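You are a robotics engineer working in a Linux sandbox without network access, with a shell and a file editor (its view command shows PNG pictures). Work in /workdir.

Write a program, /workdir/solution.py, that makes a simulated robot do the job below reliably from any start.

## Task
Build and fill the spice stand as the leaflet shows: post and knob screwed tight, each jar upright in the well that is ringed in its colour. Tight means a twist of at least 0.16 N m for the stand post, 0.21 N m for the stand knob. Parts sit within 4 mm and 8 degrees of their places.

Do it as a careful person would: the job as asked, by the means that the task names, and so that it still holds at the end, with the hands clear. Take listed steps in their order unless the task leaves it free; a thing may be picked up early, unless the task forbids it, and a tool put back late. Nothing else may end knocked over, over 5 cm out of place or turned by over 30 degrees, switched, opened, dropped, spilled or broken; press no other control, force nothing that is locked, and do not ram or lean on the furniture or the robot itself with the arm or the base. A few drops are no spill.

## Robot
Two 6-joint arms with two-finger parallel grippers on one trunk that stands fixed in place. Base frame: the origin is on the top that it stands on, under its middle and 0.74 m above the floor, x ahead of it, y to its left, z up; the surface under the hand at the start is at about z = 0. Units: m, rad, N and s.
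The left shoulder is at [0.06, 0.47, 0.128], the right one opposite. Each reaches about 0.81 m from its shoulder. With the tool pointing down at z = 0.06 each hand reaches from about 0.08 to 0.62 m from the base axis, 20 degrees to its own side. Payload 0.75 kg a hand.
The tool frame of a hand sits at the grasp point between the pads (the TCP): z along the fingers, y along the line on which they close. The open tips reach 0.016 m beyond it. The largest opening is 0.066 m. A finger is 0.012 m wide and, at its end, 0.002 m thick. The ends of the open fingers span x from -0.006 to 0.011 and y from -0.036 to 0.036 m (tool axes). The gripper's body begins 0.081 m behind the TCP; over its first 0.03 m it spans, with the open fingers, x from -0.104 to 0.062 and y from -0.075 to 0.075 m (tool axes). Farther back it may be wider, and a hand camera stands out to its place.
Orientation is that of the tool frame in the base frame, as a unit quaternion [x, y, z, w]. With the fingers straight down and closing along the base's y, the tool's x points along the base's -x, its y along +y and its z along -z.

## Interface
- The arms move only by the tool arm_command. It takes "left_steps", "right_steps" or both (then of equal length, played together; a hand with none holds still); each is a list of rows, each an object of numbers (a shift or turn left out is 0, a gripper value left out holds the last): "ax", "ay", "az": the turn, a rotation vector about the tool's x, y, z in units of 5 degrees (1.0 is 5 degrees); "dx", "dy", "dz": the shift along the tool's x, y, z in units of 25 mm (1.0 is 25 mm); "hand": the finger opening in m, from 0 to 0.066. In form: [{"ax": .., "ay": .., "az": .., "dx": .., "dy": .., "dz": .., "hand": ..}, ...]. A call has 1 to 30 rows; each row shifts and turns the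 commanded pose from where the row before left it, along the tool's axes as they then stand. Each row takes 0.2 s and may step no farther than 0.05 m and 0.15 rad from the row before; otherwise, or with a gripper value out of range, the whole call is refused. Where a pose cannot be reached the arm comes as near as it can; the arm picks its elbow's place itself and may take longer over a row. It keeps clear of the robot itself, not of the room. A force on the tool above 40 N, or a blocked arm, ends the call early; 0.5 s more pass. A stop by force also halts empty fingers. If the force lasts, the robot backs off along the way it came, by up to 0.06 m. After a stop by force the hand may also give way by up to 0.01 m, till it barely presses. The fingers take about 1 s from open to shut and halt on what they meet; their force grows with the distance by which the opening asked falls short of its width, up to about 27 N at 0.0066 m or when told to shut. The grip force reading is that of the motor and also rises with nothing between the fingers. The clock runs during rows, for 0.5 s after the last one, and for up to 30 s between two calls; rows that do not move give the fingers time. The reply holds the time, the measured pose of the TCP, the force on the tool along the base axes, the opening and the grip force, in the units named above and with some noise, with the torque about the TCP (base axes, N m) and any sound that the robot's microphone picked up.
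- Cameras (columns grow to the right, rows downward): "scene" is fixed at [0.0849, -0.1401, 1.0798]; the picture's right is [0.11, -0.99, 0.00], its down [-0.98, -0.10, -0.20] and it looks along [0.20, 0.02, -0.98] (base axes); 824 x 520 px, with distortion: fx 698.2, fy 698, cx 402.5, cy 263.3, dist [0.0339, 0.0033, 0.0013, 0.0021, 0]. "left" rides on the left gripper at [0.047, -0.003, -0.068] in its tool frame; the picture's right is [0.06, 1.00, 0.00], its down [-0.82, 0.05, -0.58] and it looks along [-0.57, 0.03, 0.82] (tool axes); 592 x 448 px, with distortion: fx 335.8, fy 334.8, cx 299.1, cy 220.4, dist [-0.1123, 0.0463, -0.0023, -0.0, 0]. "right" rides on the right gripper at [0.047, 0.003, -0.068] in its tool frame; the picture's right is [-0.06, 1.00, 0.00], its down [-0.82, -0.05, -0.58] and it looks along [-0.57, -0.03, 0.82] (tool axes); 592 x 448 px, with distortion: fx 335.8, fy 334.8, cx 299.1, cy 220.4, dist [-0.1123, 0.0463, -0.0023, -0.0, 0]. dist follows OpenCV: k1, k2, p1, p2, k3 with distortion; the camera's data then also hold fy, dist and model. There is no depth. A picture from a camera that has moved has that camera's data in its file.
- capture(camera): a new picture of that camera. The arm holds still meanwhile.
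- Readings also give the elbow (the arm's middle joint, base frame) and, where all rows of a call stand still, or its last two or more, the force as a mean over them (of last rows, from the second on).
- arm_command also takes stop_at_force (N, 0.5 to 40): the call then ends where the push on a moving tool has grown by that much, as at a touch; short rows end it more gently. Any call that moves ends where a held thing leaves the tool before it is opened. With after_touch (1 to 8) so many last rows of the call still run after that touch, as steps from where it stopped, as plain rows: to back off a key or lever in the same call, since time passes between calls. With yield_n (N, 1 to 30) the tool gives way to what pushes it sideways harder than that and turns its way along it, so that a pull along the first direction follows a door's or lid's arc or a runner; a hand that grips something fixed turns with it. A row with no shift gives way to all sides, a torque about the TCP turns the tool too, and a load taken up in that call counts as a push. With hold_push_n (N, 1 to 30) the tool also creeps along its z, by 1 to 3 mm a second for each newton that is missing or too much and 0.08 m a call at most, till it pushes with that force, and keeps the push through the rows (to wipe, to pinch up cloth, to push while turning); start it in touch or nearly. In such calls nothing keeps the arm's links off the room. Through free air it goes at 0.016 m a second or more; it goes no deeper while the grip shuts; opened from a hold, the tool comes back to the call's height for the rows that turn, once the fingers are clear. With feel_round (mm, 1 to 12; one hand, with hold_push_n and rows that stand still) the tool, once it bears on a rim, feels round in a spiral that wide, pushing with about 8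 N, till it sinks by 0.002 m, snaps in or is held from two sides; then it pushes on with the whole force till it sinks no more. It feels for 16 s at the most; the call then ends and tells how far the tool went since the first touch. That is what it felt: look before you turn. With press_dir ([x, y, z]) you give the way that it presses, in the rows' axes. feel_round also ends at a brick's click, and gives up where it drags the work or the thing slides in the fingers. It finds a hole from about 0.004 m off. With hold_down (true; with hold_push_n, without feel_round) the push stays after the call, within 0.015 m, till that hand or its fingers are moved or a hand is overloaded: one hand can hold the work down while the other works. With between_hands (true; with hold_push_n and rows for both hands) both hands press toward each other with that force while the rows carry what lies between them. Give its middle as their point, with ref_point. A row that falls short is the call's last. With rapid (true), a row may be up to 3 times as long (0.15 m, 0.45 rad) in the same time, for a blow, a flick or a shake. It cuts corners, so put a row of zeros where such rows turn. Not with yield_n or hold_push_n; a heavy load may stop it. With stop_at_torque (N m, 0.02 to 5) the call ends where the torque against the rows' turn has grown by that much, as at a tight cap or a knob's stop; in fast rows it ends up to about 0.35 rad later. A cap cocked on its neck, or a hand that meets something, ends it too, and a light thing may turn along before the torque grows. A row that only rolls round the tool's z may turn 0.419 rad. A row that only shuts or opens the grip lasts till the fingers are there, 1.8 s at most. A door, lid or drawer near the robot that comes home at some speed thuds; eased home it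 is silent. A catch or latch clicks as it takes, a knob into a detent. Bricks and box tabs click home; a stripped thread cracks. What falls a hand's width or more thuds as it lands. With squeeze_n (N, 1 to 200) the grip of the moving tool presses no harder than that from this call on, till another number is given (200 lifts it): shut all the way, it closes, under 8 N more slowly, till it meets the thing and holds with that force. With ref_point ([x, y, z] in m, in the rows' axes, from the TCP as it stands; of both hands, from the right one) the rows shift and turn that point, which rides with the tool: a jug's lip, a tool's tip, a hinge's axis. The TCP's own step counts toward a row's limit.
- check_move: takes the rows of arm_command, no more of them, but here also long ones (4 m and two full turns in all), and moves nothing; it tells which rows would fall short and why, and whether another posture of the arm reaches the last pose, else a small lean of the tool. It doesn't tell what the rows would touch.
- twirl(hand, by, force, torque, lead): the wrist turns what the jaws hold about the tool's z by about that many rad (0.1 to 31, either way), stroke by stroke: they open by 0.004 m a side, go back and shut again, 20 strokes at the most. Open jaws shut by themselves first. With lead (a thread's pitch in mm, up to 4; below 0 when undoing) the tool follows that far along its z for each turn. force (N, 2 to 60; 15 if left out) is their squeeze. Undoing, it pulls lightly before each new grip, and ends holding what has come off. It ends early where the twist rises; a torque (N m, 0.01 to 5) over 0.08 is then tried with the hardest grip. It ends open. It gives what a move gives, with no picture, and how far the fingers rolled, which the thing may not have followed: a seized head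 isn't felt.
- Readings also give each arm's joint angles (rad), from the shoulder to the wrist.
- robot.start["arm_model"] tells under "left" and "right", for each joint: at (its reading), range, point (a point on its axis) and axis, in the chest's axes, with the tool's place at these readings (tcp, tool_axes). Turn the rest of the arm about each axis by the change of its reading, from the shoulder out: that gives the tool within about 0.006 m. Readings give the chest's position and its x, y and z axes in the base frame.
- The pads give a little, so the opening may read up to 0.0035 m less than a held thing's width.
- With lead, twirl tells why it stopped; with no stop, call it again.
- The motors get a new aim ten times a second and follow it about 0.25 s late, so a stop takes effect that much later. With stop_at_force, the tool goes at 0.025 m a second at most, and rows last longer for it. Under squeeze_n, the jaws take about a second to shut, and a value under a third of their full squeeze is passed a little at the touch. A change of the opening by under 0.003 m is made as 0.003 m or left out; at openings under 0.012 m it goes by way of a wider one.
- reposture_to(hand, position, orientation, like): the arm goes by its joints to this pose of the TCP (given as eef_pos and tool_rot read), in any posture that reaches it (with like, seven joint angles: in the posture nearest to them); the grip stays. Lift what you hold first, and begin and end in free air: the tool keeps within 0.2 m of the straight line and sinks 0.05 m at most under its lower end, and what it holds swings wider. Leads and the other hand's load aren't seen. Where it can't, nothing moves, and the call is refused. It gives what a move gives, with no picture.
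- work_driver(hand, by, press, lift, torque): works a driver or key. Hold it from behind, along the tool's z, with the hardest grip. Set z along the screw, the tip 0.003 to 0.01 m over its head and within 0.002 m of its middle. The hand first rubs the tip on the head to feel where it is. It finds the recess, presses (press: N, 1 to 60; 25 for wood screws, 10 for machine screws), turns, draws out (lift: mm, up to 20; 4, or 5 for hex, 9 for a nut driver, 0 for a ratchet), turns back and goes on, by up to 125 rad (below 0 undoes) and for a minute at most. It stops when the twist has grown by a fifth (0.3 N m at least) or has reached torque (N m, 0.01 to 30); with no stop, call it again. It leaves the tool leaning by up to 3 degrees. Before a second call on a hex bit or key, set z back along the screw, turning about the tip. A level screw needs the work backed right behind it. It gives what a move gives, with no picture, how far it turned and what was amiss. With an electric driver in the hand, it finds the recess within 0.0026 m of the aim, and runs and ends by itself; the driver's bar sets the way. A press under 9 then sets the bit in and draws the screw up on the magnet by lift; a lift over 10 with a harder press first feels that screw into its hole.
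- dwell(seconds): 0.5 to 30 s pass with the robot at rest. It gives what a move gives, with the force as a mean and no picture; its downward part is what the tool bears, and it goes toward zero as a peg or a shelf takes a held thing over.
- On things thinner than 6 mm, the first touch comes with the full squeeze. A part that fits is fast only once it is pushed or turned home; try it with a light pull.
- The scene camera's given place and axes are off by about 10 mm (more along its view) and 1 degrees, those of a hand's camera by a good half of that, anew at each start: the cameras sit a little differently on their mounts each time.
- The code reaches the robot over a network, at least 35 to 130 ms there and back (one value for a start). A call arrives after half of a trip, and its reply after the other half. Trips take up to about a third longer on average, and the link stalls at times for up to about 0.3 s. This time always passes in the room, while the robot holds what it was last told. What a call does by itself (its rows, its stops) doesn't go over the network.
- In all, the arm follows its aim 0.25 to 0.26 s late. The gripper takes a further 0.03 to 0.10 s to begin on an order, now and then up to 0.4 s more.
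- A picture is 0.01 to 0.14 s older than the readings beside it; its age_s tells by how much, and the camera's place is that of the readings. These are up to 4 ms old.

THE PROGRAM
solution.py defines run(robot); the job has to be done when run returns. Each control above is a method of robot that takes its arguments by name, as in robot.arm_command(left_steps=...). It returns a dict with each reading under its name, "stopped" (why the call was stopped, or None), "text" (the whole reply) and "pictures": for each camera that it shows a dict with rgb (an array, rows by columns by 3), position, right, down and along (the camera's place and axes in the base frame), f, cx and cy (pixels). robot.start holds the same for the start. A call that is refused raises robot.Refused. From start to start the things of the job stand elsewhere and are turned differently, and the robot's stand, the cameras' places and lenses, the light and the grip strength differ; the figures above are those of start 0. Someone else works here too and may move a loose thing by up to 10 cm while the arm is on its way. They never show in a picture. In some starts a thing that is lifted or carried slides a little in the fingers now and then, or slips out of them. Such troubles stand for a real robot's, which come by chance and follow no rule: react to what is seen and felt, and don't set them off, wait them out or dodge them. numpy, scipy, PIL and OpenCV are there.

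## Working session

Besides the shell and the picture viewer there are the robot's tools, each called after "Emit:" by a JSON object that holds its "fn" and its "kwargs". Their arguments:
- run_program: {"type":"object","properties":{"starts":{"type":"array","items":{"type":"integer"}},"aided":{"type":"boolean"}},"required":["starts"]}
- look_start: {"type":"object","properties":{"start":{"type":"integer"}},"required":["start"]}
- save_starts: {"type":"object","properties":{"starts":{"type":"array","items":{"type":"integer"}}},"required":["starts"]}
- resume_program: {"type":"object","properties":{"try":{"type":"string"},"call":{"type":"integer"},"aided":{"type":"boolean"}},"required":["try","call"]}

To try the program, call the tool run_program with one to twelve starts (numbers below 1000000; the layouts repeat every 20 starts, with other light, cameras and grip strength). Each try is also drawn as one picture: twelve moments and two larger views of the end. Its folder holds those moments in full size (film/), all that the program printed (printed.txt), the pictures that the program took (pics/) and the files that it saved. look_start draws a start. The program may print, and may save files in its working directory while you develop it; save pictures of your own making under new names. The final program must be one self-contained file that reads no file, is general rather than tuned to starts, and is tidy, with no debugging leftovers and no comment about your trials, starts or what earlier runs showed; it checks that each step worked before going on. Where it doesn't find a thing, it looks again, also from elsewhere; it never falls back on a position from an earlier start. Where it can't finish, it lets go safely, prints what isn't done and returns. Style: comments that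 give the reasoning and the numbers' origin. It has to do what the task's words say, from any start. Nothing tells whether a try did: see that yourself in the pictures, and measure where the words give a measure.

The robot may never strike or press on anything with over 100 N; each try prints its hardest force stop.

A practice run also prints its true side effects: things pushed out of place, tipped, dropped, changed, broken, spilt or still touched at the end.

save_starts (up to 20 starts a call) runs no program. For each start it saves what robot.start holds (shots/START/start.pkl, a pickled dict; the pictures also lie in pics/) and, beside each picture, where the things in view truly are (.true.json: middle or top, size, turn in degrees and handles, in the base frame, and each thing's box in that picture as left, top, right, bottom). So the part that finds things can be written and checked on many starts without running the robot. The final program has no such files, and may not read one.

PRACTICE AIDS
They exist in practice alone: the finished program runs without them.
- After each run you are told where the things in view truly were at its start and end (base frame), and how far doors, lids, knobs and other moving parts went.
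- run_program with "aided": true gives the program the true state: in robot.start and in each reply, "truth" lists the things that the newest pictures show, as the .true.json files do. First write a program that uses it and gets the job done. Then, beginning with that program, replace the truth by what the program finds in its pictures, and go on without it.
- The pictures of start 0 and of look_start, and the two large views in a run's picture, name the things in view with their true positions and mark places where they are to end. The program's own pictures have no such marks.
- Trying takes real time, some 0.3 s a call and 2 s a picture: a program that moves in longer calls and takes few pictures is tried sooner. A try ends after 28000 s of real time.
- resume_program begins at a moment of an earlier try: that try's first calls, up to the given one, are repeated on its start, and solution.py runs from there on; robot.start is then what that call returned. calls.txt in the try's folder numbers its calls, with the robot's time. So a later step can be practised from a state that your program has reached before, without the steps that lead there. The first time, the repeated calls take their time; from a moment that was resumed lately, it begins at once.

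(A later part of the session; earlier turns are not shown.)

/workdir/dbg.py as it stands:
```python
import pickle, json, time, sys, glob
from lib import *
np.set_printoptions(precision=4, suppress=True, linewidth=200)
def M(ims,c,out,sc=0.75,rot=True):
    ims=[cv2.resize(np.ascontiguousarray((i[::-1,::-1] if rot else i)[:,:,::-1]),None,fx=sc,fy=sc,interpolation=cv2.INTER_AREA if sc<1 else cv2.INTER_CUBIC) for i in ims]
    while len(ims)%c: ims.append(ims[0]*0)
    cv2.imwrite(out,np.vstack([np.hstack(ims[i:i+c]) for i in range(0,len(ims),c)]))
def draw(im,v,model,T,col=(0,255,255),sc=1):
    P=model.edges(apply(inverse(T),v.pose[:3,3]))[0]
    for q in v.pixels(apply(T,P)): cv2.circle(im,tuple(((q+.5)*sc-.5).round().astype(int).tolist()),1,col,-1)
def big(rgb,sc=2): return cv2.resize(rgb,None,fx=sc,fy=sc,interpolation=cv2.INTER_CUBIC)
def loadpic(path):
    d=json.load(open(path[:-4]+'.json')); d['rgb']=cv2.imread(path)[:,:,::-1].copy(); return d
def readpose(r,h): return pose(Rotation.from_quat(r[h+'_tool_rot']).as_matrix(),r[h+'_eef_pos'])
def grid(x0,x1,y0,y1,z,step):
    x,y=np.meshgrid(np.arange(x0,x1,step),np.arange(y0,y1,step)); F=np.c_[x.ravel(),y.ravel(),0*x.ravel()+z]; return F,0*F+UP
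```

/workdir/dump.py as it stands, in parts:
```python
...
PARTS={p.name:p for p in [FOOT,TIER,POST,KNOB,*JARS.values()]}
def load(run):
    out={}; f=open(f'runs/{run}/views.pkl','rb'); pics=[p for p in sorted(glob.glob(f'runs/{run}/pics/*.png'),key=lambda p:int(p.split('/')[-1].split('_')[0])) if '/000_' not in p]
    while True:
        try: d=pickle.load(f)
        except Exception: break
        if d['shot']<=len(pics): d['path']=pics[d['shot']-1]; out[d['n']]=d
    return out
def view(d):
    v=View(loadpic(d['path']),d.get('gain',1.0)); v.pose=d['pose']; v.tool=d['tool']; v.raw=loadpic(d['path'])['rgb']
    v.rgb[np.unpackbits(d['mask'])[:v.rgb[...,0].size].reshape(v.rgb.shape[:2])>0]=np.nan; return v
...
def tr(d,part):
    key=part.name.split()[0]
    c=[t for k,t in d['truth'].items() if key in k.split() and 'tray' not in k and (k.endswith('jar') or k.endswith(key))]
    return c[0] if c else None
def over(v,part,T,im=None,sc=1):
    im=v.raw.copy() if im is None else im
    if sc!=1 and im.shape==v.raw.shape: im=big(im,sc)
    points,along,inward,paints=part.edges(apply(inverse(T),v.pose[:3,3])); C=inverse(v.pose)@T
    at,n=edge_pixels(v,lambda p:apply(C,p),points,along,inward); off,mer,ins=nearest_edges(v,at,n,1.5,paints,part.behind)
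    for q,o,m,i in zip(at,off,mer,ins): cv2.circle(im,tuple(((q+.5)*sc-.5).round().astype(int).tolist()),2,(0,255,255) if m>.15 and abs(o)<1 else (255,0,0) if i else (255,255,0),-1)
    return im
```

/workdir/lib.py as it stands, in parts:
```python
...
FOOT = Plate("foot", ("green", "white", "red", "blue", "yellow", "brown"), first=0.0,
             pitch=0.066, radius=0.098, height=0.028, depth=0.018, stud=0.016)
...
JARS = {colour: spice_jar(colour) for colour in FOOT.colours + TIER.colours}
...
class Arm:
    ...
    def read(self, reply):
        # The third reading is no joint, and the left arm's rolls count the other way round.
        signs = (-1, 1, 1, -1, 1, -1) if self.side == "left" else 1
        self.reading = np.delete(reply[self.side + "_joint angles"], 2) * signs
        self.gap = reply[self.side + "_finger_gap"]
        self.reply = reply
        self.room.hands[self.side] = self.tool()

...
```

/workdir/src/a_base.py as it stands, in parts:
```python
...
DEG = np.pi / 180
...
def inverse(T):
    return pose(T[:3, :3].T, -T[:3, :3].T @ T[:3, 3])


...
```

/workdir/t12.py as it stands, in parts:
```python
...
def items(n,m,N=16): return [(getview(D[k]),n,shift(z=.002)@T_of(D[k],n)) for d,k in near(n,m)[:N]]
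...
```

Emit:
{"fn": "run_program", "kwargs": {"starts": [113,116,117,104,106,115,119,111], "aided": true}}

```text
start 113: the program ran to its end; ended at 1098 s after 652 calls; force stops 0; side effects: none; picture: runs/023_start113/film.png
truly, at the start (base frame, m): spice stand foot middle [0.346, -0.062, 0.022], turned -88.0 degrees; spice tier middle [0.346, -0.396, 0.014], turned -64.0 degrees; green oregano jar middle [0.32, 0.218, 0.042], turned -8.0 degrees; white sea salt jar middle [0.247, 0.293, 0.042], turned -1.0 degrees; red paprika jar middle [0.393, 0.144, 0.042], turned 6.0 degrees; blue thyme jar middle [0.325, 0.362, 0.042], turned 13.0 degrees; yellow mustard jar middle [0.397, 0.288, 0.042], turned -8.0 degrees; brown cumin jar middle [0.243, 0.149, 0.042], turned -1.0 degrees; orange cayenne jar middle [0.25, 0.365, 0.042], turned 6.0 degrees; purple sage jar middle [0.318, 0.146, 0.042], turned 13.0 degrees; black allspice jar middle [0.245, 0.221, 0.042], turned -8.0 degrees; teal parsley jar middle [0.4, 0.36, 0.042], turned -1.0 degrees; pink ginger jar middle [0.322, 0.29, 0.042], turned 6.0 degrees; stand post middle [0.399, -0.255, 0.074], turned -89.0 degrees; stand knob middle [0.289, -0.256, 0.023], turned -89.0 degrees; pale blue jar tray middle [0.321, 0.254, 0.006], turned -92.0 degrees
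truly, at the end (base frame, m): spice stand foot middle [0.331, -0.075, 0.022], turned -88.0 degrees; spice tier middle [0.33, -0.075, 0.143], turned -89.0 degrees; blue thyme jar middle [0.328, -0.008, 0.048], turned -41.0 degrees; yellow mustard jar middle [0.273, -0.045, 0.048], turned -18.0 degrees; brown cumin jar middle [0.276, -0.11, 0.048], turned -41.0 degrees; orange cayenne jar middle [0.25, 0.365, 0.042], turned 6.0 degrees; purple sage jar middle [0.318, 0.146, 0.042], turned 13.0 degrees; black allspice jar middle [0.245, 0.221, 0.042], turned -8.0 degrees; teal parsley jar middle [0.423, 0.331, 0.042], turned -8.0 degrees; pink ginger jar middle [0.349, -0.13, 0.176], turned -40.0 degrees; pale blue jar tray middle [0.321, 0.254, 0.006], turned -92.0 degrees; spice leaflet middle [0.606, -0.054, 0.133], turned -86.0 degrees

start 116: the program ran to its end; ended at 1052 s after 662 calls; force stops 0; side effects: none; picture: runs/023_start116/film.png
truly, at the start (base frame, m): spice stand foot middle [0.332, -0.012, 0.022], turned -86.0 degrees; spice tier middle [0.355, -0.366, 0.014], turned -64.0 degrees; green oregano jar middle [0.337, 0.267, 0.042], turned -6.0 degrees; white sea salt jar middle [0.262, 0.339, 0.042], turned 1.0 degrees; red paprika jar middle [0.412, 0.196, 0.042], turned 8.0 degrees; blue thyme jar middle [0.336, 0.411, 0.042], turned 15.0 degrees; yellow mustard jar middle [0.412, 0.34, 0.042], turned -6.0 degrees; brown cumin jar middle [0.262, 0.195, 0.042], turned 1.0 degrees; orange cayenne jar middle [0.261, 0.411, 0.042], turned 8.0 degrees; purple sage jar middle [0.337, 0.195, 0.042], turned 15.0 degrees; black allspice jar middle [0.262, 0.267, 0.042], turned -6.0 degrees; teal parsley jar middle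 [0.411, 0.412, 0.042], turned 1.0 degrees; pink ginger jar middle [0.337, 0.339, 0.042], turned 8.0 degrees; stand post middle [0.407, -0.225, 0.074], turned -89.0 degrees; stand knob middle [0.297, -0.227, 0.023], turned -89.0 degrees; cream parts tray middle [0.354, -0.326, 0.01], turned -89.0 degrees
truly, at the end (base frame, m): spice stand foot middle [0.327, -0.016, 0.022], turned -83.0 degrees; spice tier middle [0.327, -0.017, 0.143], turned -84.0 degrees; yellow mustard jar middle [0.267, 0.009, 0.048], turned -19.0 degrees; brown cumin jar middle [0.275, -0.057, 0.048], turned 48.0 degrees; orange cayenne jar middle [0.383, -0.011, 0.176], turned -37.0 degrees; purple sage jar middle [0.338, 0.038, 0.176], turned -30.0 degrees; black allspice jar middle [0.277, 0.01, 0.176], turned -21.0 degrees; teal parsley jar middle [0.285, -0.056, 0.176], turned -66.0 degrees; pink ginger jar middle [0.352, -0.069, 0.176], turned -25.0 degrees; stand knob middle [0.327, -0.016, 0.172], turned -107.0 degrees; cream parts tray middle [0.354, -0.326, 0.01], turned -89.0 degrees; pale blue jar tray middle [0.337, 0.303, 0.006], turned -90.0 degrees

start 117: the program ran to its end; ended at 1213 s after 770 calls; force stops 0; side effects: none; picture: runs/023_start117/film.png
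truly, at the start (base frame, m): spice stand foot middle [0.338, -0.113, 0.022], turned -86.0 degrees; spice tier middle [0.336, -0.474, 0.014], turned -55.0 degrees; green oregano jar middle [0.345, 0.143, 0.042], turned -7.0 degrees; white sea salt jar middle [0.272, 0.217, 0.042], turned 0.0 degrees; red paprika jar middle [0.418, 0.069, 0.042], turned 7.0 degrees; blue thyme jar middle [0.348, 0.287, 0.042], turned 14.0 degrees; yellow mustard jar middle [0.422, 0.213, 0.042], turned -7.0 degrees; brown cumin jar middle [0.268, 0.073, 0.042], turned 0.0 degrees; orange cayenne jar middle [0.273, 0.289, 0.042], turned 7.0 degrees; purple sage jar middle [0.343, 0.071, 0.042], turned 14.0 degrees; black allspice jar middle [0.27, 0.145, 0.042], turned -7.0 degrees; teal parsley jar middle [0.423, 0.285, 0.042], turned 0.0 degrees; pink ginger jar middle [0.347, 0.215, 0.042], turned 7.0 degrees; stand post middle [0.367, -0.327, 0.074], turned -80.0 degrees; pale blue jar tray middle [0.346, 0.179, 0.006], turned -91.0 degrees; spice leaflet middle [0.606, -0.105, 0.133], turned -88.0 degrees
truly, at the end (base frame, m): spice stand foot middle [0.338, -0.115, 0.022], turned -86.0 degrees; spice tier middle [0.338, -0.115, 0.143], turned -83.0 degrees; green oregano jar middle [0.342, -0.18, 0.048], turned 5.0 degrees; white sea salt jar middle [0.397, -0.144, 0.048], turned 29.0 degrees; blue thyme jar middle [0.333, -0.05, 0.048], turned -47.0 degrees; yellow mustard jar middle [0.278, -0.087, 0.048], turned -98.0 degrees; brown cumin jar middle [0.284, -0.152, 0.048], turned -30.0 degrees; orange cayenne jar middle [0.396, -0.107, 0.176], turned -38.0 degrees; purple sage jar middle [0.348, -0.06, 0.176], turned -32.0 degrees; black allspice jar middle [0.289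, -0.088, 0.176], turned -141.0 degrees; teal parsley jar middle [0.297, -0.153, 0.176], turned -73.0 degrees; pink ginger jar middle [0.363, -0.166, 0.176], turned -22.0 degrees; stand knob middle [0.338, -0.115, 0.172], turned -87.0 degrees; cream parts tray middle [0.33, -0.435, 0.01], turned -80.0 degrees; pale blue jar tray middle [0.346, 0.179, 0.006], turned -91.0 degrees

start 104: the program ran to its end; ended at 1077 s after 681 calls; force stops 0; side effects: none; picture: runs/023_start104/film.png
truly, at the start (base frame, m): spice stand foot middle [0.332, -0.062, 0.022], turned -86.0 degrees; spice tier middle [0.33, -0.396, 0.014], turned -63.0 degrees; green oregano jar middle [0.34, 0.226, 0.042], turned -4.0 degrees; white sea salt jar middle [0.262, 0.295, 0.042], turned 3.0 degrees; red paprika jar middle [0.418, 0.158, 0.042], turned 10.0 degrees; blue thyme jar middle [0.334, 0.37, 0.042], turned 17.0 degrees; yellow mustard jar middle [0.412, 0.302, 0.042], turned -4.0 degrees; brown cumin jar middle [0.268, 0.151, 0.042], turned 3.0 degrees; orange cayenne jar middle [0.259, 0.367, 0.042], turned 10.0 degrees; purple sage jar middle [0.343, 0.155, 0.042], turned 17.0 degrees; black allspice jar middle [0.265, 0.223, 0.042], turned -4.0 degrees; teal parsley jar middle [0.408, 0.374, 0.042], turned 3.0 degrees; pink ginger jar middle [0.337, 0.298, 0.042], turned 10.0 degrees; stand post middle [0.38, -0.254, 0.074], turned -88.0 degrees; stand knob middle [0.27, -0.258, 0.023], turned -88.0 degrees; cream parts tray middle [0.329, -0.356, 0.01], turned -88.0 degrees
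truly, at the end (base frame, m): spice stand foot middle [0.298, -0.073, 0.022], turned -65.0 degrees; spice tier middle [0.298, -0.072, 0.143], turned -67.0 degrees; green oregano jar middle [0.327, -0.133, 0.048], turned -15.0 degrees; yellow mustard jar middle [0.234, -0.067, 0.048], turned 0.0 degrees; brown cumin jar middle [0.261, -0.127, 0.048], turned -21.0 degrees; orange cayenne jar middle [0.351, -0.051, 0.176], turned -20.0 degrees; purple sage jar middle [0.294, -0.016, 0.176], turned -28.0 degrees; black allspice jar middle [0.242, -0.06, 0.176], turned -34.0 degrees; teal parsley jar middle [0.268, -0.122, 0.176], turned -41.0 degrees; pink ginger jar middle [0.335, -0.115, 0.176], turned 9.0 degrees; stand knob middle [0.298, -0.073, 0.172], turned -87.0 degrees; cream parts tray middle [0.329, -0.356, 0.01], turned -88.0 degrees; pale blue jar tray middle [0.338, 0.262, 0.006], turned -88.0 degrees

start 106: the program ran to its end; ended at 1545 s after 748 calls; force stops 0; side effects: none; picture: runs/023_start106/film.png
truly, at the start (base frame, m): spice stand foot middle [0.332, -0.112, 0.022], turned -86.0 degrees; spice tier middle [0.333, -0.438, 0.014], turned -65.0 degrees; green oregano jar middle [0.311, 0.156, 0.042], turned 1.0 degrees; white sea salt jar middle [0.228, 0.219, 0.042], turned 8.0 degrees; red paprika jar middle [0.394, 0.093, 0.042], turned 15.0 degrees; blue thyme jar middle [0.294, 0.299, 0.042], turned 22.0 degrees; yellow mustard jar middle [0.377, 0.236, 0.042], turned 1.0 degrees; brown cumin jar middle [0.244, 0.076, 0.042], turned 8.0 degrees; orange cayenne jar middle [0.22, 0.291, 0.042], turned 15.0 degrees; purple sage jar middle [0.319, 0.085, 0.042], turned 22.0 degrees; black allspice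 jar middle [0.236, 0.147, 0.042], turned 1.0 degrees; teal parsley jar middle [0.369, 0.308, 0.042], turned 8.0 degrees; pink ginger jar middle [0.303, 0.228, 0.042], turned 15.0 degrees; stand post middle [0.389, -0.298, 0.074], turned -90.0 degrees; stand knob middle [0.279, -0.298, 0.023], turned -90.0 degrees; spice leaflet middle [0.609, -0.126, 0.133], turned -90.0 degrees
truly, at the end (base frame, m): spice stand foot middle [0.332, -0.112, 0.022], turned -87.0 degrees; spice tier middle [0.333, -0.438, 0.014], turned -65.0 degrees; green oregano jar middle [0.337, -0.177, 0.048], turned -59.0 degrees; white sea salt jar middle [0.374, -0.102, 0.048], turned -20.0 degrees; red paprika jar middle [0.162, -0.102, 0.038], turned -5.0 degrees; blue thyme jar middle [0.328, -0.047, 0.048], turned -54.0 degrees; yellow mustard jar middle [0.273, -0.083, 0.048], turned -106.0 degrees; brown cumin jar middle [0.245, 0.076, 0.042], turned 8.0 degrees; orange cayenne jar middle [0.22, 0.29, 0.042], turned 15.0 degrees; purple sage jar middle [0.319, 0.084, 0.042], turned 22.0 degrees; black allspice jar middle [0.236, 0.147, 0.042], turned 1.0 degrees; teal parsley jar middle [0.369, 0.308, 0.042], turned 8.0 degrees; pink ginger jar middle [0.303, 0.228, 0.042], turned 15.0 degrees; stand post middle [0.332, -0.112, 0.098], turned -61.0 degrees; stand knob middle [0.279, -0.298, 0.023], turned -90.0 degrees; cream parts tray middle [0.333, -0.398, 0.01], turned -90.0 degrees

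start 115: the program ran to its end; ended at 1135 s after 715 calls; force stops 0; side effects: none; picture: runs/023_start115/film.png
truly, at the start (base frame, m): spice stand foot middle [0.332, -0.112, 0.022], turned -86.0 degrees; spice tier middle [0.341, -0.437, 0.014], turned -62.0 degrees; green oregano jar middle [0.324, 0.173, 0.042], turned 0.0 degrees; white sea salt jar middle [0.242, 0.237, 0.042], turned 7.0 degrees; red paprika jar middle [0.405, 0.108, 0.042], turned 14.0 degrees; blue thyme jar middle [0.31, 0.316, 0.042], turned 21.0 degrees; yellow mustard jar middle [0.392, 0.252, 0.042], turned 0.0 degrees; brown cumin jar middle [0.256, 0.094, 0.042], turned 7.0 degrees; orange cayenne jar middle [0.235, 0.309, 0.042], turned 14.0 degrees; purple sage jar middle [0.331, 0.101, 0.042], turned 21.0 degrees; black allspice jar middle [0.249, 0.166, 0.042], turned 0.0 degrees; teal parsley jar middle [0.385, 0.323, 0.042], turned 7.0 degrees; pink ginger jar middle [0.317, 0.244, 0.042], turned 14.0 degrees; stand post middle [0.389, -0.294, 0.074], turned -87.0 degrees; spice leaflet middle [0.6, -0.066, 0.133], turned -89.0 degrees; pale blue jar tray middle [0.32, 0.209, 0.006], turned -84.0 degrees
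truly, at the end (base frame, m): spice stand foot middle [0.311, -0.121, 0.022], turned -82.0 degrees; spice tier middle [0.311, -0.122, 0.143], turned -83.0 degrees; white sea salt jar middle [0.373, -0.145, 0.048], turned 70.0 degrees; red paprika jar middle [0.362, -0.082, 0.048], turned 2.0 degrees; yellow mustard jar middle [0.249, -0.098, 0.048], turned 32.0 degrees; brown cumin jar middle [0.259, -0.161, 0.048], turned -35.0 degrees; orange cayenne jar middle [0.235, 0.309, 0.042], turned 13.0 degrees; purple sage jar middle [0.331, 0.101, 0.042], turned 20.0 degrees; black allspice jar middle [0.249, 0.166, 0.042], turned -1.0 degrees; teal parsley jar middle [0.385, 0.323, 0.042], turned 6.0 degrees; pink ginger jar middle [0.318, 0.227, 0.042], turned 9.0 degrees; pale blue jar tray middle [0.32, 0.209, 0.006], turned -85.0 degrees; spice leaflet middle [0.6, -0.066, 0.133], turned -89.0 degrees

start 119: the program ran to its end; ended at 1155 s after 689 calls; force stops 0; side effects: none; picture: runs/023_start119/film.png
truly, at the start (base frame, m): spice stand foot middle [0.332, -0.012, 0.022], turned -86.0 degrees; spice tier middle [0.348, -0.34, 0.014], turned -61.0 degrees; green oregano jar middle [0.33, 0.262, 0.042], turned 1.0 degrees; white sea salt jar middle [0.247, 0.325, 0.042], turned 8.0 degrees; red paprika jar middle [0.413, 0.199, 0.042], turned 15.0 degrees; blue thyme jar middle [0.314, 0.405, 0.042], turned 22.0 degrees; yellow mustard jar middle [0.396, 0.342, 0.042], turned 1.0 degrees; brown cumin jar middle [0.264, 0.182, 0.042], turned 8.0 degrees; orange cayenne jar middle [0.239, 0.396, 0.042], turned 15.0 degrees; purple sage jar middle [0.339, 0.191, 0.042], turned 22.0 degrees; black allspice jar middle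 [0.256, 0.253, 0.042], turned 1.0 degrees; teal parsley jar middle [0.388, 0.414, 0.042], turned 8.0 degrees; pink ginger jar middle [0.322, 0.334, 0.042], turned 15.0 degrees; stand post middle [0.392, -0.197, 0.074], turned -86.0 degrees; stand knob middle [0.282, -0.205, 0.023], turned -86.0 degrees; cream parts tray middle [0.345, -0.301, 0.01], turned -86.0 degrees
truly, at the end (base frame, m): spice stand foot middle [0.327, -0.019, 0.022], turned -86.0 degrees; spice tier middle [0.326, -0.019, 0.143], turned -87.0 degrees; green oregano jar middle [0.333, -0.084, 0.048], turned -91.0 degrees; yellow mustard jar middle [0.268, 0.01, 0.048], turned -102.0 degrees; brown cumin jar middle [0.273, -0.056, 0.048], turned 58.0 degrees; orange cayenne jar middle [0.382, -0.017, 0.176], turned 14.0 degrees; purple sage jar middle [0.341, 0.035, 0.176], turned -25.0 degrees; black allspice jar middle [0.278, 0.012, 0.176], turned -15.0 degrees; teal parsley jar middle [0.282, -0.055, 0.176], turned -23.0 degrees; pink ginger jar middle [0.347, -0.074, 0.176], turned -16.0 degrees; stand knob middle [0.327, -0.019, 0.172], turned -74.0 degrees; pale blue jar tray middle [0.326, 0.298, 0.006], turned -83.0 degrees; cream parts tray middle [0.345, -0.301, 0.01], turned -86.0 degrees

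start 111: the program ran to its end; ended at 1220 s after 807 calls; force stops 0; side effects: none; picture: runs/023_start111/film.png
truly, at the start (base frame, m): spice stand foot middle [0.332, -0.112, 0.022], turned -86.0 degrees; spice tier middle [0.342, -0.442, 0.014], turned -59.0 degrees; green oregano jar middle [0.337, 0.128, 0.042], turned -6.0 degrees; white sea salt jar middle [0.262, 0.2, 0.042], turned 1.0 degrees; red paprika jar middle [0.412, 0.055, 0.042], turned 8.0 degrees; blue thyme jar middle [0.337, 0.272, 0.042], turned 15.0 degrees; yellow mustard jar middle [0.412, 0.199, 0.042], turned -6.0 degrees; brown cumin jar middle [0.262, 0.056, 0.042], turned 1.0 degrees; orange cayenne jar middle [0.262, 0.272, 0.042], turned 8.0 degrees; purple sage jar middle [0.337, 0.056, 0.042], turned 15.0 degrees; black allspice jar middle [0.262, 0.128, 0.042], turned -6.0 degrees; teal parsley jar middle [0.412, 0.271, 0.042], turned 1.0 degrees; pink ginger jar middle [0.337, 0.2, 0.042], turned 8.0 degrees; stand post middle [0.383, -0.297, 0.074], turned -84.0 degrees; stand knob middle [0.273, -0.308, 0.023], turned -84.0 degrees; spice leaflet middle [0.598, -0.019, 0.133], turned -88.0 degrees
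truly, at the end (base frame, m): spice stand foot middle [0.332, -0.115, 0.022], turned -86.0 degrees; spice tier middle [0.333, -0.114, 0.143], turned -89.0 degrees; green oregano jar middle [0.338, -0.181, 0.048], turned -6.0 degrees; white sea salt jar middle [0.392, -0.144, 0.048], turned 76.0 degrees; blue thyme jar middle [0.328, -0.05, 0.048], turned -42.0 degrees; yellow mustard jar middle [0.273, -0.087, 0.048], turned 21.0 degrees; brown cumin jar middle [0.278, -0.151, 0.048], turned -30.0 degrees; orange cayenne jar middle [0.391, -0.113, 0.176], turned -50.0 degrees; purple sage jar middle [0.35, -0.061, 0.176], turned -17.0 degrees; black allspice jar middle [0.286, -0.082, 0.176], turned -19.0 degrees; teal parsley jar middle [0.288, -0.147, 0.176], turned -89.0 degrees; pink ginger jar middle [0.352, -0.167, 0.176], turned -97.0 degrees; stand knob middle [0.332, -0.115, 0.172], turned -92.0 degrees; cream parts tray middle [0.338, -0.402, 0.01], turned -84.0 degrees; pale blue jar tray middle [0.337, 0.163, 0.006], turned -90.0 degrees
```

```bash
cd /workdir && cat > sm.sh <<'E'
#!/bin/bash
# summary of a run: sm.sh 023 [lines]
for d in runs/$1_*; do echo "=== $d"; grep -E 'Trouble|Not in place|built|END|Traceback|Error|    call|\] find' $d/log.txt | grep -v -E 'the torque|torque against' | sed -e 's/; the commanded.*//' -e 's/ cpu[0-9]*//' | cut -c1-140 | uniq -c | sed -e 's/  */ /g' | head -${2:-14}; done
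E
chmod +x sm.sh; ./sm.sh 023
```

```text
=== runs/023_start104
 1 The stand is built and filled.
 1 END 681 1077.1 181 69.912799931
=== runs/023_start106
 1 [65 t137] find brown jar
 4 Trouble: there is no way to bring the brown jar to its place
 1 call 314 arm_command t610 ['stopped in row 10 (right hand): the held thing left the tool
 1 Trouble: the right arm was stopped on its way: stopped in row 10 (right hand): the held thing left the tool
 1 [340 t658] find white jar
 2 Trouble: there is no way to bring the white jar to its place
 1 Trouble: the left hand has no room for the red jar
 3 Trouble: there is no way to bring the red jar to its place
 4 Trouble: there is no way to bring the brown jar to its place
 4 Trouble: there is no way to bring the white jar to its place
 1 Trouble: the right hand has no room for the red jar
 1 Trouble: the right hand has no room where it is to go
 1 Trouble: the left hand has no room for the red jar
 4 Trouble: there is no way to bring the brown jar to its place
=== runs/023_start111
 1 call 360 arm_command t560 ['stopped in row 8 (left hand): the held thing left the tool
 1 Trouble: the fingers stand 0 mm apart: they don't hold the blue jar
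 1 call 436 arm_command t668 ["stopped in row 6 (right hand): the force on the tool changed by as much as was asked
 1 The stand is built and filled.
 1 END 807 1219.7 226 78.067458499
=== runs/023_start113
 1 call 567 arm_command t924 ['stopped in row 5 (left hand): the held thing left the tool
 1 Trouble: the left arm was stopped on its way: stopped in row 5 (left hand): the held thing left the tool
 1 [581 t951] find foot
 1 Trouble: the foot is not to be found
 1 [652 t1097] find teal jar
 1 Traceback (most recent call last):
 1 KeyError: <<run_path>.Plate object at 0x7fe898f0c590>
 1 END 652 1097.4 188 65.664091796
=== runs/023_start115
 1 [64 t133] find knob
 1 Trouble: not where expected: pink jar, white jar
 1 Trouble: not where expected: red jar
 1 [395 t634] find red jar
 1 call 630 arm_command t985 ['stopped in row 4 (left hand): the held thing left the tool
 1 Trouble: the left arm was stopped on its way: stopped in row 4 (left hand): the held thing left the tool
 1 [646 t1012] find foot
 1 Trouble: the foot is not to be found
 1 [715 t1135] find pink jar
 1 Traceback (most recent call last):
 1 KeyError: <<run_path>.Plate object at 0x7f319890c590>
 1 END 715 1135.2 207 76.907501744
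=== runs/023_start116
 1 The stand is built and filled.
 1 END 662 1052.1 187 66.229327784
=== runs/023_start117
 1 Trouble: not where expected: green jar
 1 [195 t326] find green jar
 1 The stand is built and filled.
 1 END 770 1212.5 212 80.681098623
=== runs/023_start119
 1 [66 t149] find brown jar
 1 [72 t166] find knob
 1 Trouble: not where expected: green jar
 1 [235 t449] find green jar
 1 The stand is built and filled.
 1 END 689 1154.6 190 81.373741345
```

```bash
cd /workdir && cat > t28.py <<'E'
from dump import *
import os
for run in sorted(os.path.basename(p) for r in sys.argv[1:] for p in glob.glob(f'runs/{r}*')):
    D=load(run); last=None; out=[]
    for n,d in D.items():
        t=tr(d,FOOT)
        if not t: continue
        c=np.r_[np.array(t['centre'][:2])*1000,t['yaw']]
        if last is not None and (np.linalg.norm((c-last)[:2])>2.5 or abs(c-last)[2]>2.5):
            ph='post' if 'post' not in d['stand'] else 'jars' if len(d['stand'])<8 else 'tier' if 'tier' not in d['stand'] else 'knob' if 'knob' not in d['stand'] else 'top'
            out.append(f"{n}{ph}:{(c-last).round().astype(int).tolist()}".replace(' ',''))
        last=c
    print(run,*out)
E
python3 t28.py 022 023
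```

```text
022_start100 636knob:[1,-7,-4] 650knob:[0,-3,-2]
022_start102
022_start103 172post:[-2,-2,2]
022_start107 94post:[-2,8,-5] 122post:[4,1,2] 159post:[1,3,0]
022_start108 136post:[-2,-2,2] 150post:[-1,-3,2] 501knob:[-1,3,-2] 531knob:[-1,4,-3] 560knob:[-1,3,-2]
022_start113 112post:[-1,-5,-2] 126post:[-3,-3,0] 141post:[-2,-5,-7] 155post:[1,-5,-4] 170post:[0,-3,-2]
022_start116 295post:[-1,0,-12]
022_start117
023_start104 454knob:[-4,-4,4] 468knob:[-5,0,3] 479knob:[-6,0,4] 494knob:[-5,-1,3] 509knob:[-9,-1,6] 531knob:[0,-3,-2]
023_start106
023_start111 598knob:[0,-3,-2]
023_start113 111post:[-1,-5,-5] 419knob:[-3,-1,2] 472knob:[-5,0,3]
023_start115 145post:[-4,-1,2] 168post:[0,-3,-2] 525knob:[-4,-2,-4] 539knob:[-3,0,3] 550knob:[-4,0,2]
023_start116 438knob:[-4,-2,3]
023_start117
023_start119 113post:[1,-4,-3]
```

```bash
cd /workdir && awk '/tighten right post/{f=1} /SEATED post/{f=0} f' runs/023_start104/log.txt | cut -c1-130 | sed -e 's/  */ /g' | awk '/roll 0.04/{printf "%s/%s ",$6,$7; next} {print}' | grep -v 'near post' | head -40;  awk '/tighten right knob/{f=1} /SEATED knob/{f=0} f' runs/023_start104/log.txt | cut -c1-130 | sed -e 's/  */ /g' | awk '/roll 0.04/{printf "%s/%s ",$6,$7; next} {print}' | grep -v 'near knob' | head -40
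```

```text
[83 t166 cpu29] tighten right post tilt0
0.0/4.1 0.06/-0.9 0.08/0.4 0.06/0.2  90 roll 2.72 -> 2.79 0.06 -7.4 0.0386 
 92 roll -5.60 -> -2.80 -0.03 -1.0 0.0617 
 93 near foot shown 0.50 140 0.98 err [ 6 -3 0] tilt 0.2/0 yaw -85.4/-85.0
0.04/13.6 0.07/12.9 0.08/11.9 0.03/13.5  103 roll 5.42 -> 2.78 0.1 3.2 0.0403 
 105 roll -5.60 -> -2.80 -0.03 1.0 0.0624 
 106 near foot shown 0.51 141 0.99 err [ 6 -3 0] tilt 0.2/0 yaw -85.4/-85.0
0.07/6.1 0.09/5.9 0.08/6.9 0.07/5.5  124 roll 5.45 -> 2.78 0.04 1.7 0.0389 
 126 roll -5.60 -> -2.80 0.0 0.9 0.062 
 127 near foot shown 0.49 138 0.99 err [ 6 -3 0] tilt 0.2/0 yaw -85.3/-85.0
0.04/13.9 0.06/14.1 0.06/10.4 0.07/7.0  138 roll 5.44 -> 2.78 0.09 -0.2 0.0393 
 140 roll -5.60 -> -2.79 0.03 1.2 0.0624 
 141 near foot shown 0.50 142 0.99 err [ 6 -3 0] tilt 0.2/0 yaw -85.3/-85.0
0.02/14.6 0.08/9.0 0.04/8.2 0.06/8.1  call 152 arm_command t264 ['stopped in row 29 (right hand): the torque grew by the amount asked; the commanded pose is now the
 152 roll 5.43 -> 2.51 -0.23 4.0 0.0406 stopped in row 29 (right hand): the torque grew by the amount asked; the commanded po
0.2/4.5 0.27/2.3 0.29/3.1 0.33/2.9 0.33/3.2 0.32/2.3  161 near foot shown 0.67 185 0.99 err [ 6 -2 0] tilt 0.1/0 yaw -85.4/-85.0
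[412 t679 cpu57] tighten right knob tilt0
0.04/5.2 0.08/0.7 0.1/0.8 0.03/-3.9  419 roll 2.55 -> 2.79 0.05 -0.1 0.0284 
 421 roll -5.60 -> -2.79 0.03 0.6 0.0515 
 422 near tier shown 0.57 133 0.99 err [ 6 -3 0] tilt 0.2/0 yaw -84.5/-85.0
0.08/-0.4 0.06/-0.2 0.06/0.6 0.08/-0.3  435 roll 5.42 -> 2.79 0.05 -1.0 0.0284 
 437 roll -5.60 -> -2.78 0.01 2.5 0.0515 
 438 near tier shown 0.58 134 0.99 err [ 5 -2 0] tilt 0.2/0 yaw -83.6/-83.0
0.06/4.0 0.04/1.4 0.06/0.1 0.07/-0.2  451 roll 5.42 -> 2.80 0.08 -1.2 0.0281 
 453 roll -5.60 -> -2.78 0.01 -2.8 0.0521 
 454 near tier shown 0.57 136 0.99 err [ 6 -3 0] tilt 0.2/0 yaw -79.6/-79.0
0.07/-0.9 0.07/-1.6 0.04/-0.6 0.06/-1.6  465 roll 5.41 -> 2.79 0.07 -4.3 0.0281 
 467 roll -5.60 -> -2.78 0.01 -2.2 0.0521 
 468 near tier shown 0.53 126 0.99 err [ 5 -3 0] tilt 0.2/0 yaw -76.7/-77.0
0.03/3.1 0.04/0.2 0.06/0.9 0.11/-0.8  476 roll 5.44 -> 2.80 0.02 1.0 0.0284 
 478 roll -5.60 -> -2.78 0.01 1.5 0.0525 
 479 near tier shown 0.54 132 0.99 err [ 6 -2 0] tilt 0.2/0 yaw -72.4/-72.0
0.06/-4.0 0.07/-3.6 0.02/-4.0 0.07/-3.7  491 roll 5.41 -> 2.79 0.05 -2.7 0.0284 
 493 roll -5.60 -> -2.78 0.02 -0.1 0.0525 
 494 near tier shown 0.52 121 0.99 err [ 6 -3 1] tilt 0.2/0 yaw -69.3/-69.0
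0.05/-0.1 0.05/0.3 0.04/0.3 0.07/-1.3  506 roll 5.41 -> 2.79 0.04 -0.2 0.0287 
 508 roll -5.60 -> -2.79 0.02 -1.3 0.0518 
 509 near tier shown 0.52 130 0.97 err [ 6 -2 1] tilt 0.2/0 yaw -63.4/-63.0
0.05/-2.0 0.01/2.1 0.06/2.4 0.03/2.7  call 520 arm_command t826 ['stopped in row 8 (right hand): the torque grew by the amount asked; the commanded pose is now the 
 520 roll 5.41 -> -1.41 -0.17 0.9 0.0281 stopped in row 8 (right hand): the torque grew by the amount asked; the commanded po
0.2/-3.5 0.22/-2.4 0.26/-3.1 0.29/-3.6 0.28/-3.8 0.29/0.4 0.35/1.0 0.42/0.6  531 near tier shown 0.65 149 0.99 err [ 6 -3 0] tilt 0.2/0 yaw -67.5/-67.0
```

```bash
cd /workdir && cat > t29.py <<'E'
from dump import *
import re
for run,part in [(a,PARTS[b]) for a,b in (x.split(':') for x in sys.argv[1:])]:
    D=load(run); log=open(f'runs/{run}/log.txt').read(); a=int(re.search(r'\[(\d+) .*tighten \w+ '+part.name,log)[1])
    backs=[int(x) for x in re.findall(r'(\d+) roll -5',log) if a<int(x)<a+140]; ns=sorted(D); print(run)
    for b in backs:
        n1=min(n for n in ns if n>b); n0=max(n for n in ns if n<b); d0,d1=D[n0],D[n1]
        if part.name in d1['stand']: break
        f=lambda d:np.r_[np.array(tr(d,FOOT)['centre'][:2])*1000,tr(d,FOOT)['yaw']]
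        n2=min(n for n in ns if n>n1+1); T=D[n2]['places'][part.name]
        nxt=[x for x in backs if x>b]
        e=(inverse(d0['tool'])@(d1['places'][part.name]))[:3,3]*1000
        print('  hand',((d1['tool']-d0['tool'])[:3,3]*1000).round(1),'foot',(f(d1)-f(d0)).round(),'tool axis',(d0['tool'][:2,2]/DEG).round(1),(d1['tool'][:2,2]/DEG).round(1),'ecc',e.round(1))
E
python3 t29.py 023_start104:knob 023_start113:knob 023_start115:knob 022_start113:post 023_start117:knob
```

```text
023_start104
  hand [-0.7 -2.6 -2. ] foot [-2.  0.  1.] tool axis [0.1 0.6] [0.4 1.1] ecc [-0.4  0.  24.2]
  hand [-0.7 -2.2 -0.3] foot [-1. -1.  1.] tool axis [0.5 0.2] [0.5 0.4] ecc [ 0.3 -0.7 24.6]
  hand [-1.5 -3.2 -0.1] foot [-4. -4.  4.] tool axis [0.5 0.4] [0.4 0.3] ecc [ 0.8 -0.2 23.4]
  hand [-5.5 -1.3 -2.2] foot [-5.  0.  3.] tool axis [0.4 0.3] [ 0.2 -0.1] ecc [ 0.5  0.8 24.7]
  hand [-2.4  0.2  0.9] foot [-6.  0.  4.] tool axis [ 0.2 -0.1] [0.5 0.4] ecc [ 2.3 -0.3 23.6]
  hand [-3.8 -2.5 -1.1] foot [-5. -1.  3.] tool axis [0.3 0.1] [ 0.3 -0. ] ecc [ 0.9  0.5 24.8]
  hand [-4.6 -1.4  0.1] foot [-9. -1.  6.] tool axis [0.4 0.3] [0.4 0.4] ecc [ 1.5  0.6 25.2]
023_start113
  hand [-0.1 -2.4  0.4] foot [-3. -1.  2.] tool axis [-0.   1.1] [-0.2  1. ] ecc [-1.4  0.2 24.3]
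  hand [-0.2 -1.6 -2.5] foot [0. 0. 0.] tool axis [0.6 0.5] [0.8 0.8] ecc [-0.1 -0.6 24. ]
  hand [-1.8  0.5 -3.2] foot [ 0. -1.  0.] tool axis [0.4 0.1] [0.6 0.5] ecc [ 0.3  1.4 24.7]
  hand [-2.2 -1.2 -3.2] foot [-1.  0.  1.] tool axis [0.6 0.5] [0.8 0.8] ecc [ 0.6  0.8 24.1]
  hand [-2.   0.1 -3.4] foot [-5.  0.  3.] tool axis [0.8 0.8] [1.1 1.2] ecc [ 2.3  0.6 21.9]
  hand [-3.4 -1.5 -2.7] foot [-2. -1.  0.] tool axis [0.4 0.1] [0.5 0.1] ecc [ 0.9  1.1 26.4]
  hand [-4.4 -0.8 -2.9] foot [-2.  0.  1.] tool axis [0.6 0.3] [0.5 0.4] ecc [ 0.3 -0.2 27.3]
023_start115
  hand [-0.8 -2.6  0.1] foot [0. 0. 0.] tool axis [0.5 0.6] [0.2 0.5] ecc [ 0.2  0.3 23.4]
  hand [-2.8  1.   1.1] foot [-4. -2. -4.] tool axis [0.1 0.1] [0.1 0.1] ecc [ 1.   1.4 24.5]
  hand [-3.4 -0.2 -0.7] foot [-3.  0.  3.] tool axis [0.1 0.2] [0.3 0.1] ecc [ 0.8  1.4 25.2]
  hand [-2.1  0.2 -0.2] foot [-4.  0.  2.] tool axis [0.3 0.1] [0.2 0.3] ecc [ 0.9  0.8 25.3]
  hand [-2.8  0.7 -0.1] foot [ 0. -1.  0.] tool axis [0.2 0.3] [0.2 0.3] ecc [-1.2  0.9 26.5]
  hand [-2.6 -1.   0.2] foot [-1.  0.  1.] tool axis [0.3 0.2] [0.2 0.2] ecc [-0.5  1.  25.7]
  hand [-1.9 -0.4 -0.2] foot [-2.  0.  1.] tool axis [0.1 0. ] [0.3 0.2] ecc [ 0.8  1.3 25. ]
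022_start113
  hand [-2.3 -2.1  0.2] foot [-1. -5. -2.] tool axis [0.7 0.4] [0.5 0.6] ecc [  0.2   1.5 105.3]
  hand [-1.4 -1.7 -1.5] foot [-3. -3.  0.] tool axis [0.5 0.2] [0.4 0.4] ecc [  0.4   1.3 108.7]
  hand [-1.3 -2.8 -1.6] foot [-2. -5. -7.] tool axis [ 0.1 -0. ] [0.3 0.2] ecc [  1.5   0.4 105.9]
  hand [-1.1 -2.4 -3.6] foot [ 1. -5. -4.] tool axis [0.4 0.2] [0.3 0.3] ecc [  0.7  -0.3 108.2]
  hand [ 1.1 -4.7 -3.9] foot [ 0. -3. -2.] tool axis [0.3 0.3] [ 0.1 -0.3] ecc [  1.4   1.  107.1]
023_start117
  hand [ 2.5 -3.7  0.1] foot [0. 0. 0.] tool axis [-0.1  1.1] [0.3 1.3] ecc [ 1.  -0.6 23.7]
  hand [-2.8 -0.9 -0.7] foot [-2.  0.  1.] tool axis [0.5 0.3] [0.7 0.4] ecc [-0.2  0.5 25.1]
  hand [ 0.1 -2.9 -1.1] foot [ 1. -1. -1.] tool axis [0.6 0.2] [0.4 0.3] ecc [-1.2 -0.9 24.7]
  hand [-1.1 -1.9 -1.4] foot [0. 0. 0.] tool axis [0.7 0.4] [0.6 0.4] ecc [-0.7 -0.6 24.6]
  hand [-0.9 -1.8 -2.1] foot [ 0. -1.  0.] tool axis [0.6 0.2] [0.3 0.3] ecc [-0.3 -0.3 26.5]
  hand [-3.6  0.3 -0.6] foot [0. 0. 0.] tool axis [0.6 0.2] [0.7 0.4] ecc [-1.1 -0.8 25.8]
  hand [-2.4 -0.5 -0.8] foot [0. 0. 0.] tool axis [0.5 0.1] [0.6 0.4] ecc [-1.  -0.4 24. ]
```

```bash
cd /workdir && grep -E 'brown' runs/023_start106/log.txt | head -14 | cut -c1-130 | sed -e 's/  */ /g'; grep -E 'brown' runs/023_start119/log.txt | head -8 | cut -c1-130 | sed -e 's/  */ /g'; grep -E 'knob' runs/023_start119/log.txt runs/023_start115/log.txt -h | grep -E 'anywhere|find'| head -12 | cut -c1-130 | sed -e 's/  */ /g'; python3 - <<'E'
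from dump import *
D=load('023_start106'); ims=[]
ns=sorted(D); print([n for n in ns if 45<n<80 or 314<n<350])
for n in [n for n in ns if 48<n<62][:4]+[n for n in ns if 65<n<75][:2]+[n for n in ns if 340<n<350][:2]:
    d=D[n]; v=view(d); p=JARS['brown'] if n<300 else JARS['white']; T=D[[m for m in ns if m>(75 if n<300 else 347)][0]]['places'][p.name]; ims.append(over(v,p,T))
M(ims,4,'v.png',0.75)
E
```

```text
 56 anywhere brown jar 70 0.71 err [ 15 -504 21] tilt 1.2/0
[59 t125 cpu24] inspect brown jar
 62 near brown jar shown 1.00 NONE
 64 near brown jar shown 1.00 NONE
[65 t137 cpu25] find brown jar
 67 anywhere brown jar 82 0.74 err [ -2 32 -21] tilt 97.5/0
[67 t139 cpu29] inspect brown jar
 70 near brown jar shown 0.85 NONE
 72 near brown jar shown 1.00 NONE
 75 near brown jar shown 1.00 NONE
 77 near brown jar shown 1.00 NONE
 77 anywhere brown jar NONE
 79 anywhere brown jar 66 0.72 err [ 15 -501 21] tilt 1.2/0
[79 t179 cpu37] inspect brown jar
[66 t149 cpu23] find brown jar
 69 anywhere brown jar 52 0.90 err [-6 1 -1] tilt 0.4/0
[69 t156 cpu24] inspect brown jar
 72 near brown jar shown 1.00 115 0.67 err [-6 3 1] tilt 0.3/0
 199 near brown jar shown 0.84 112 0.79 err [-6 2 0] tilt 0.4/0
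 218 near brown jar shown 0.24 37 0.97 err [-6 0 0] tilt 0.3/0
 228 near brown jar shown 1.00 147 0.84 err [-6 2 2] tilt 0.1/0
 230 near brown jar shown 1.00 142 0.81 err [-7 1 2] tilt 0.2/0
[72 t166 cpu25] find knob
 75 anywhere knob NONE
 77 anywhere knob NONE
 80 anywhere knob NONE
 82 anywhere knob NONE
 84 anywhere knob 138 0.80 err [-2 -2 -2] tilt 0.2/0
[64 t133 cpu28] find knob
 66 anywhere knob NONE
 68 anywhere knob NONE
 70 anywhere knob NONE
 72 anywhere knob 121 0.85 err [-5 -1 -2] tilt 0.0/0
[47, 49, 51, 54, 56, 59, 62, 64, 67, 70, 72, 75, 77, 79, 321, 323, 326, 328, 331, 333, 335, 338, 340, 343, 345, 348]
```

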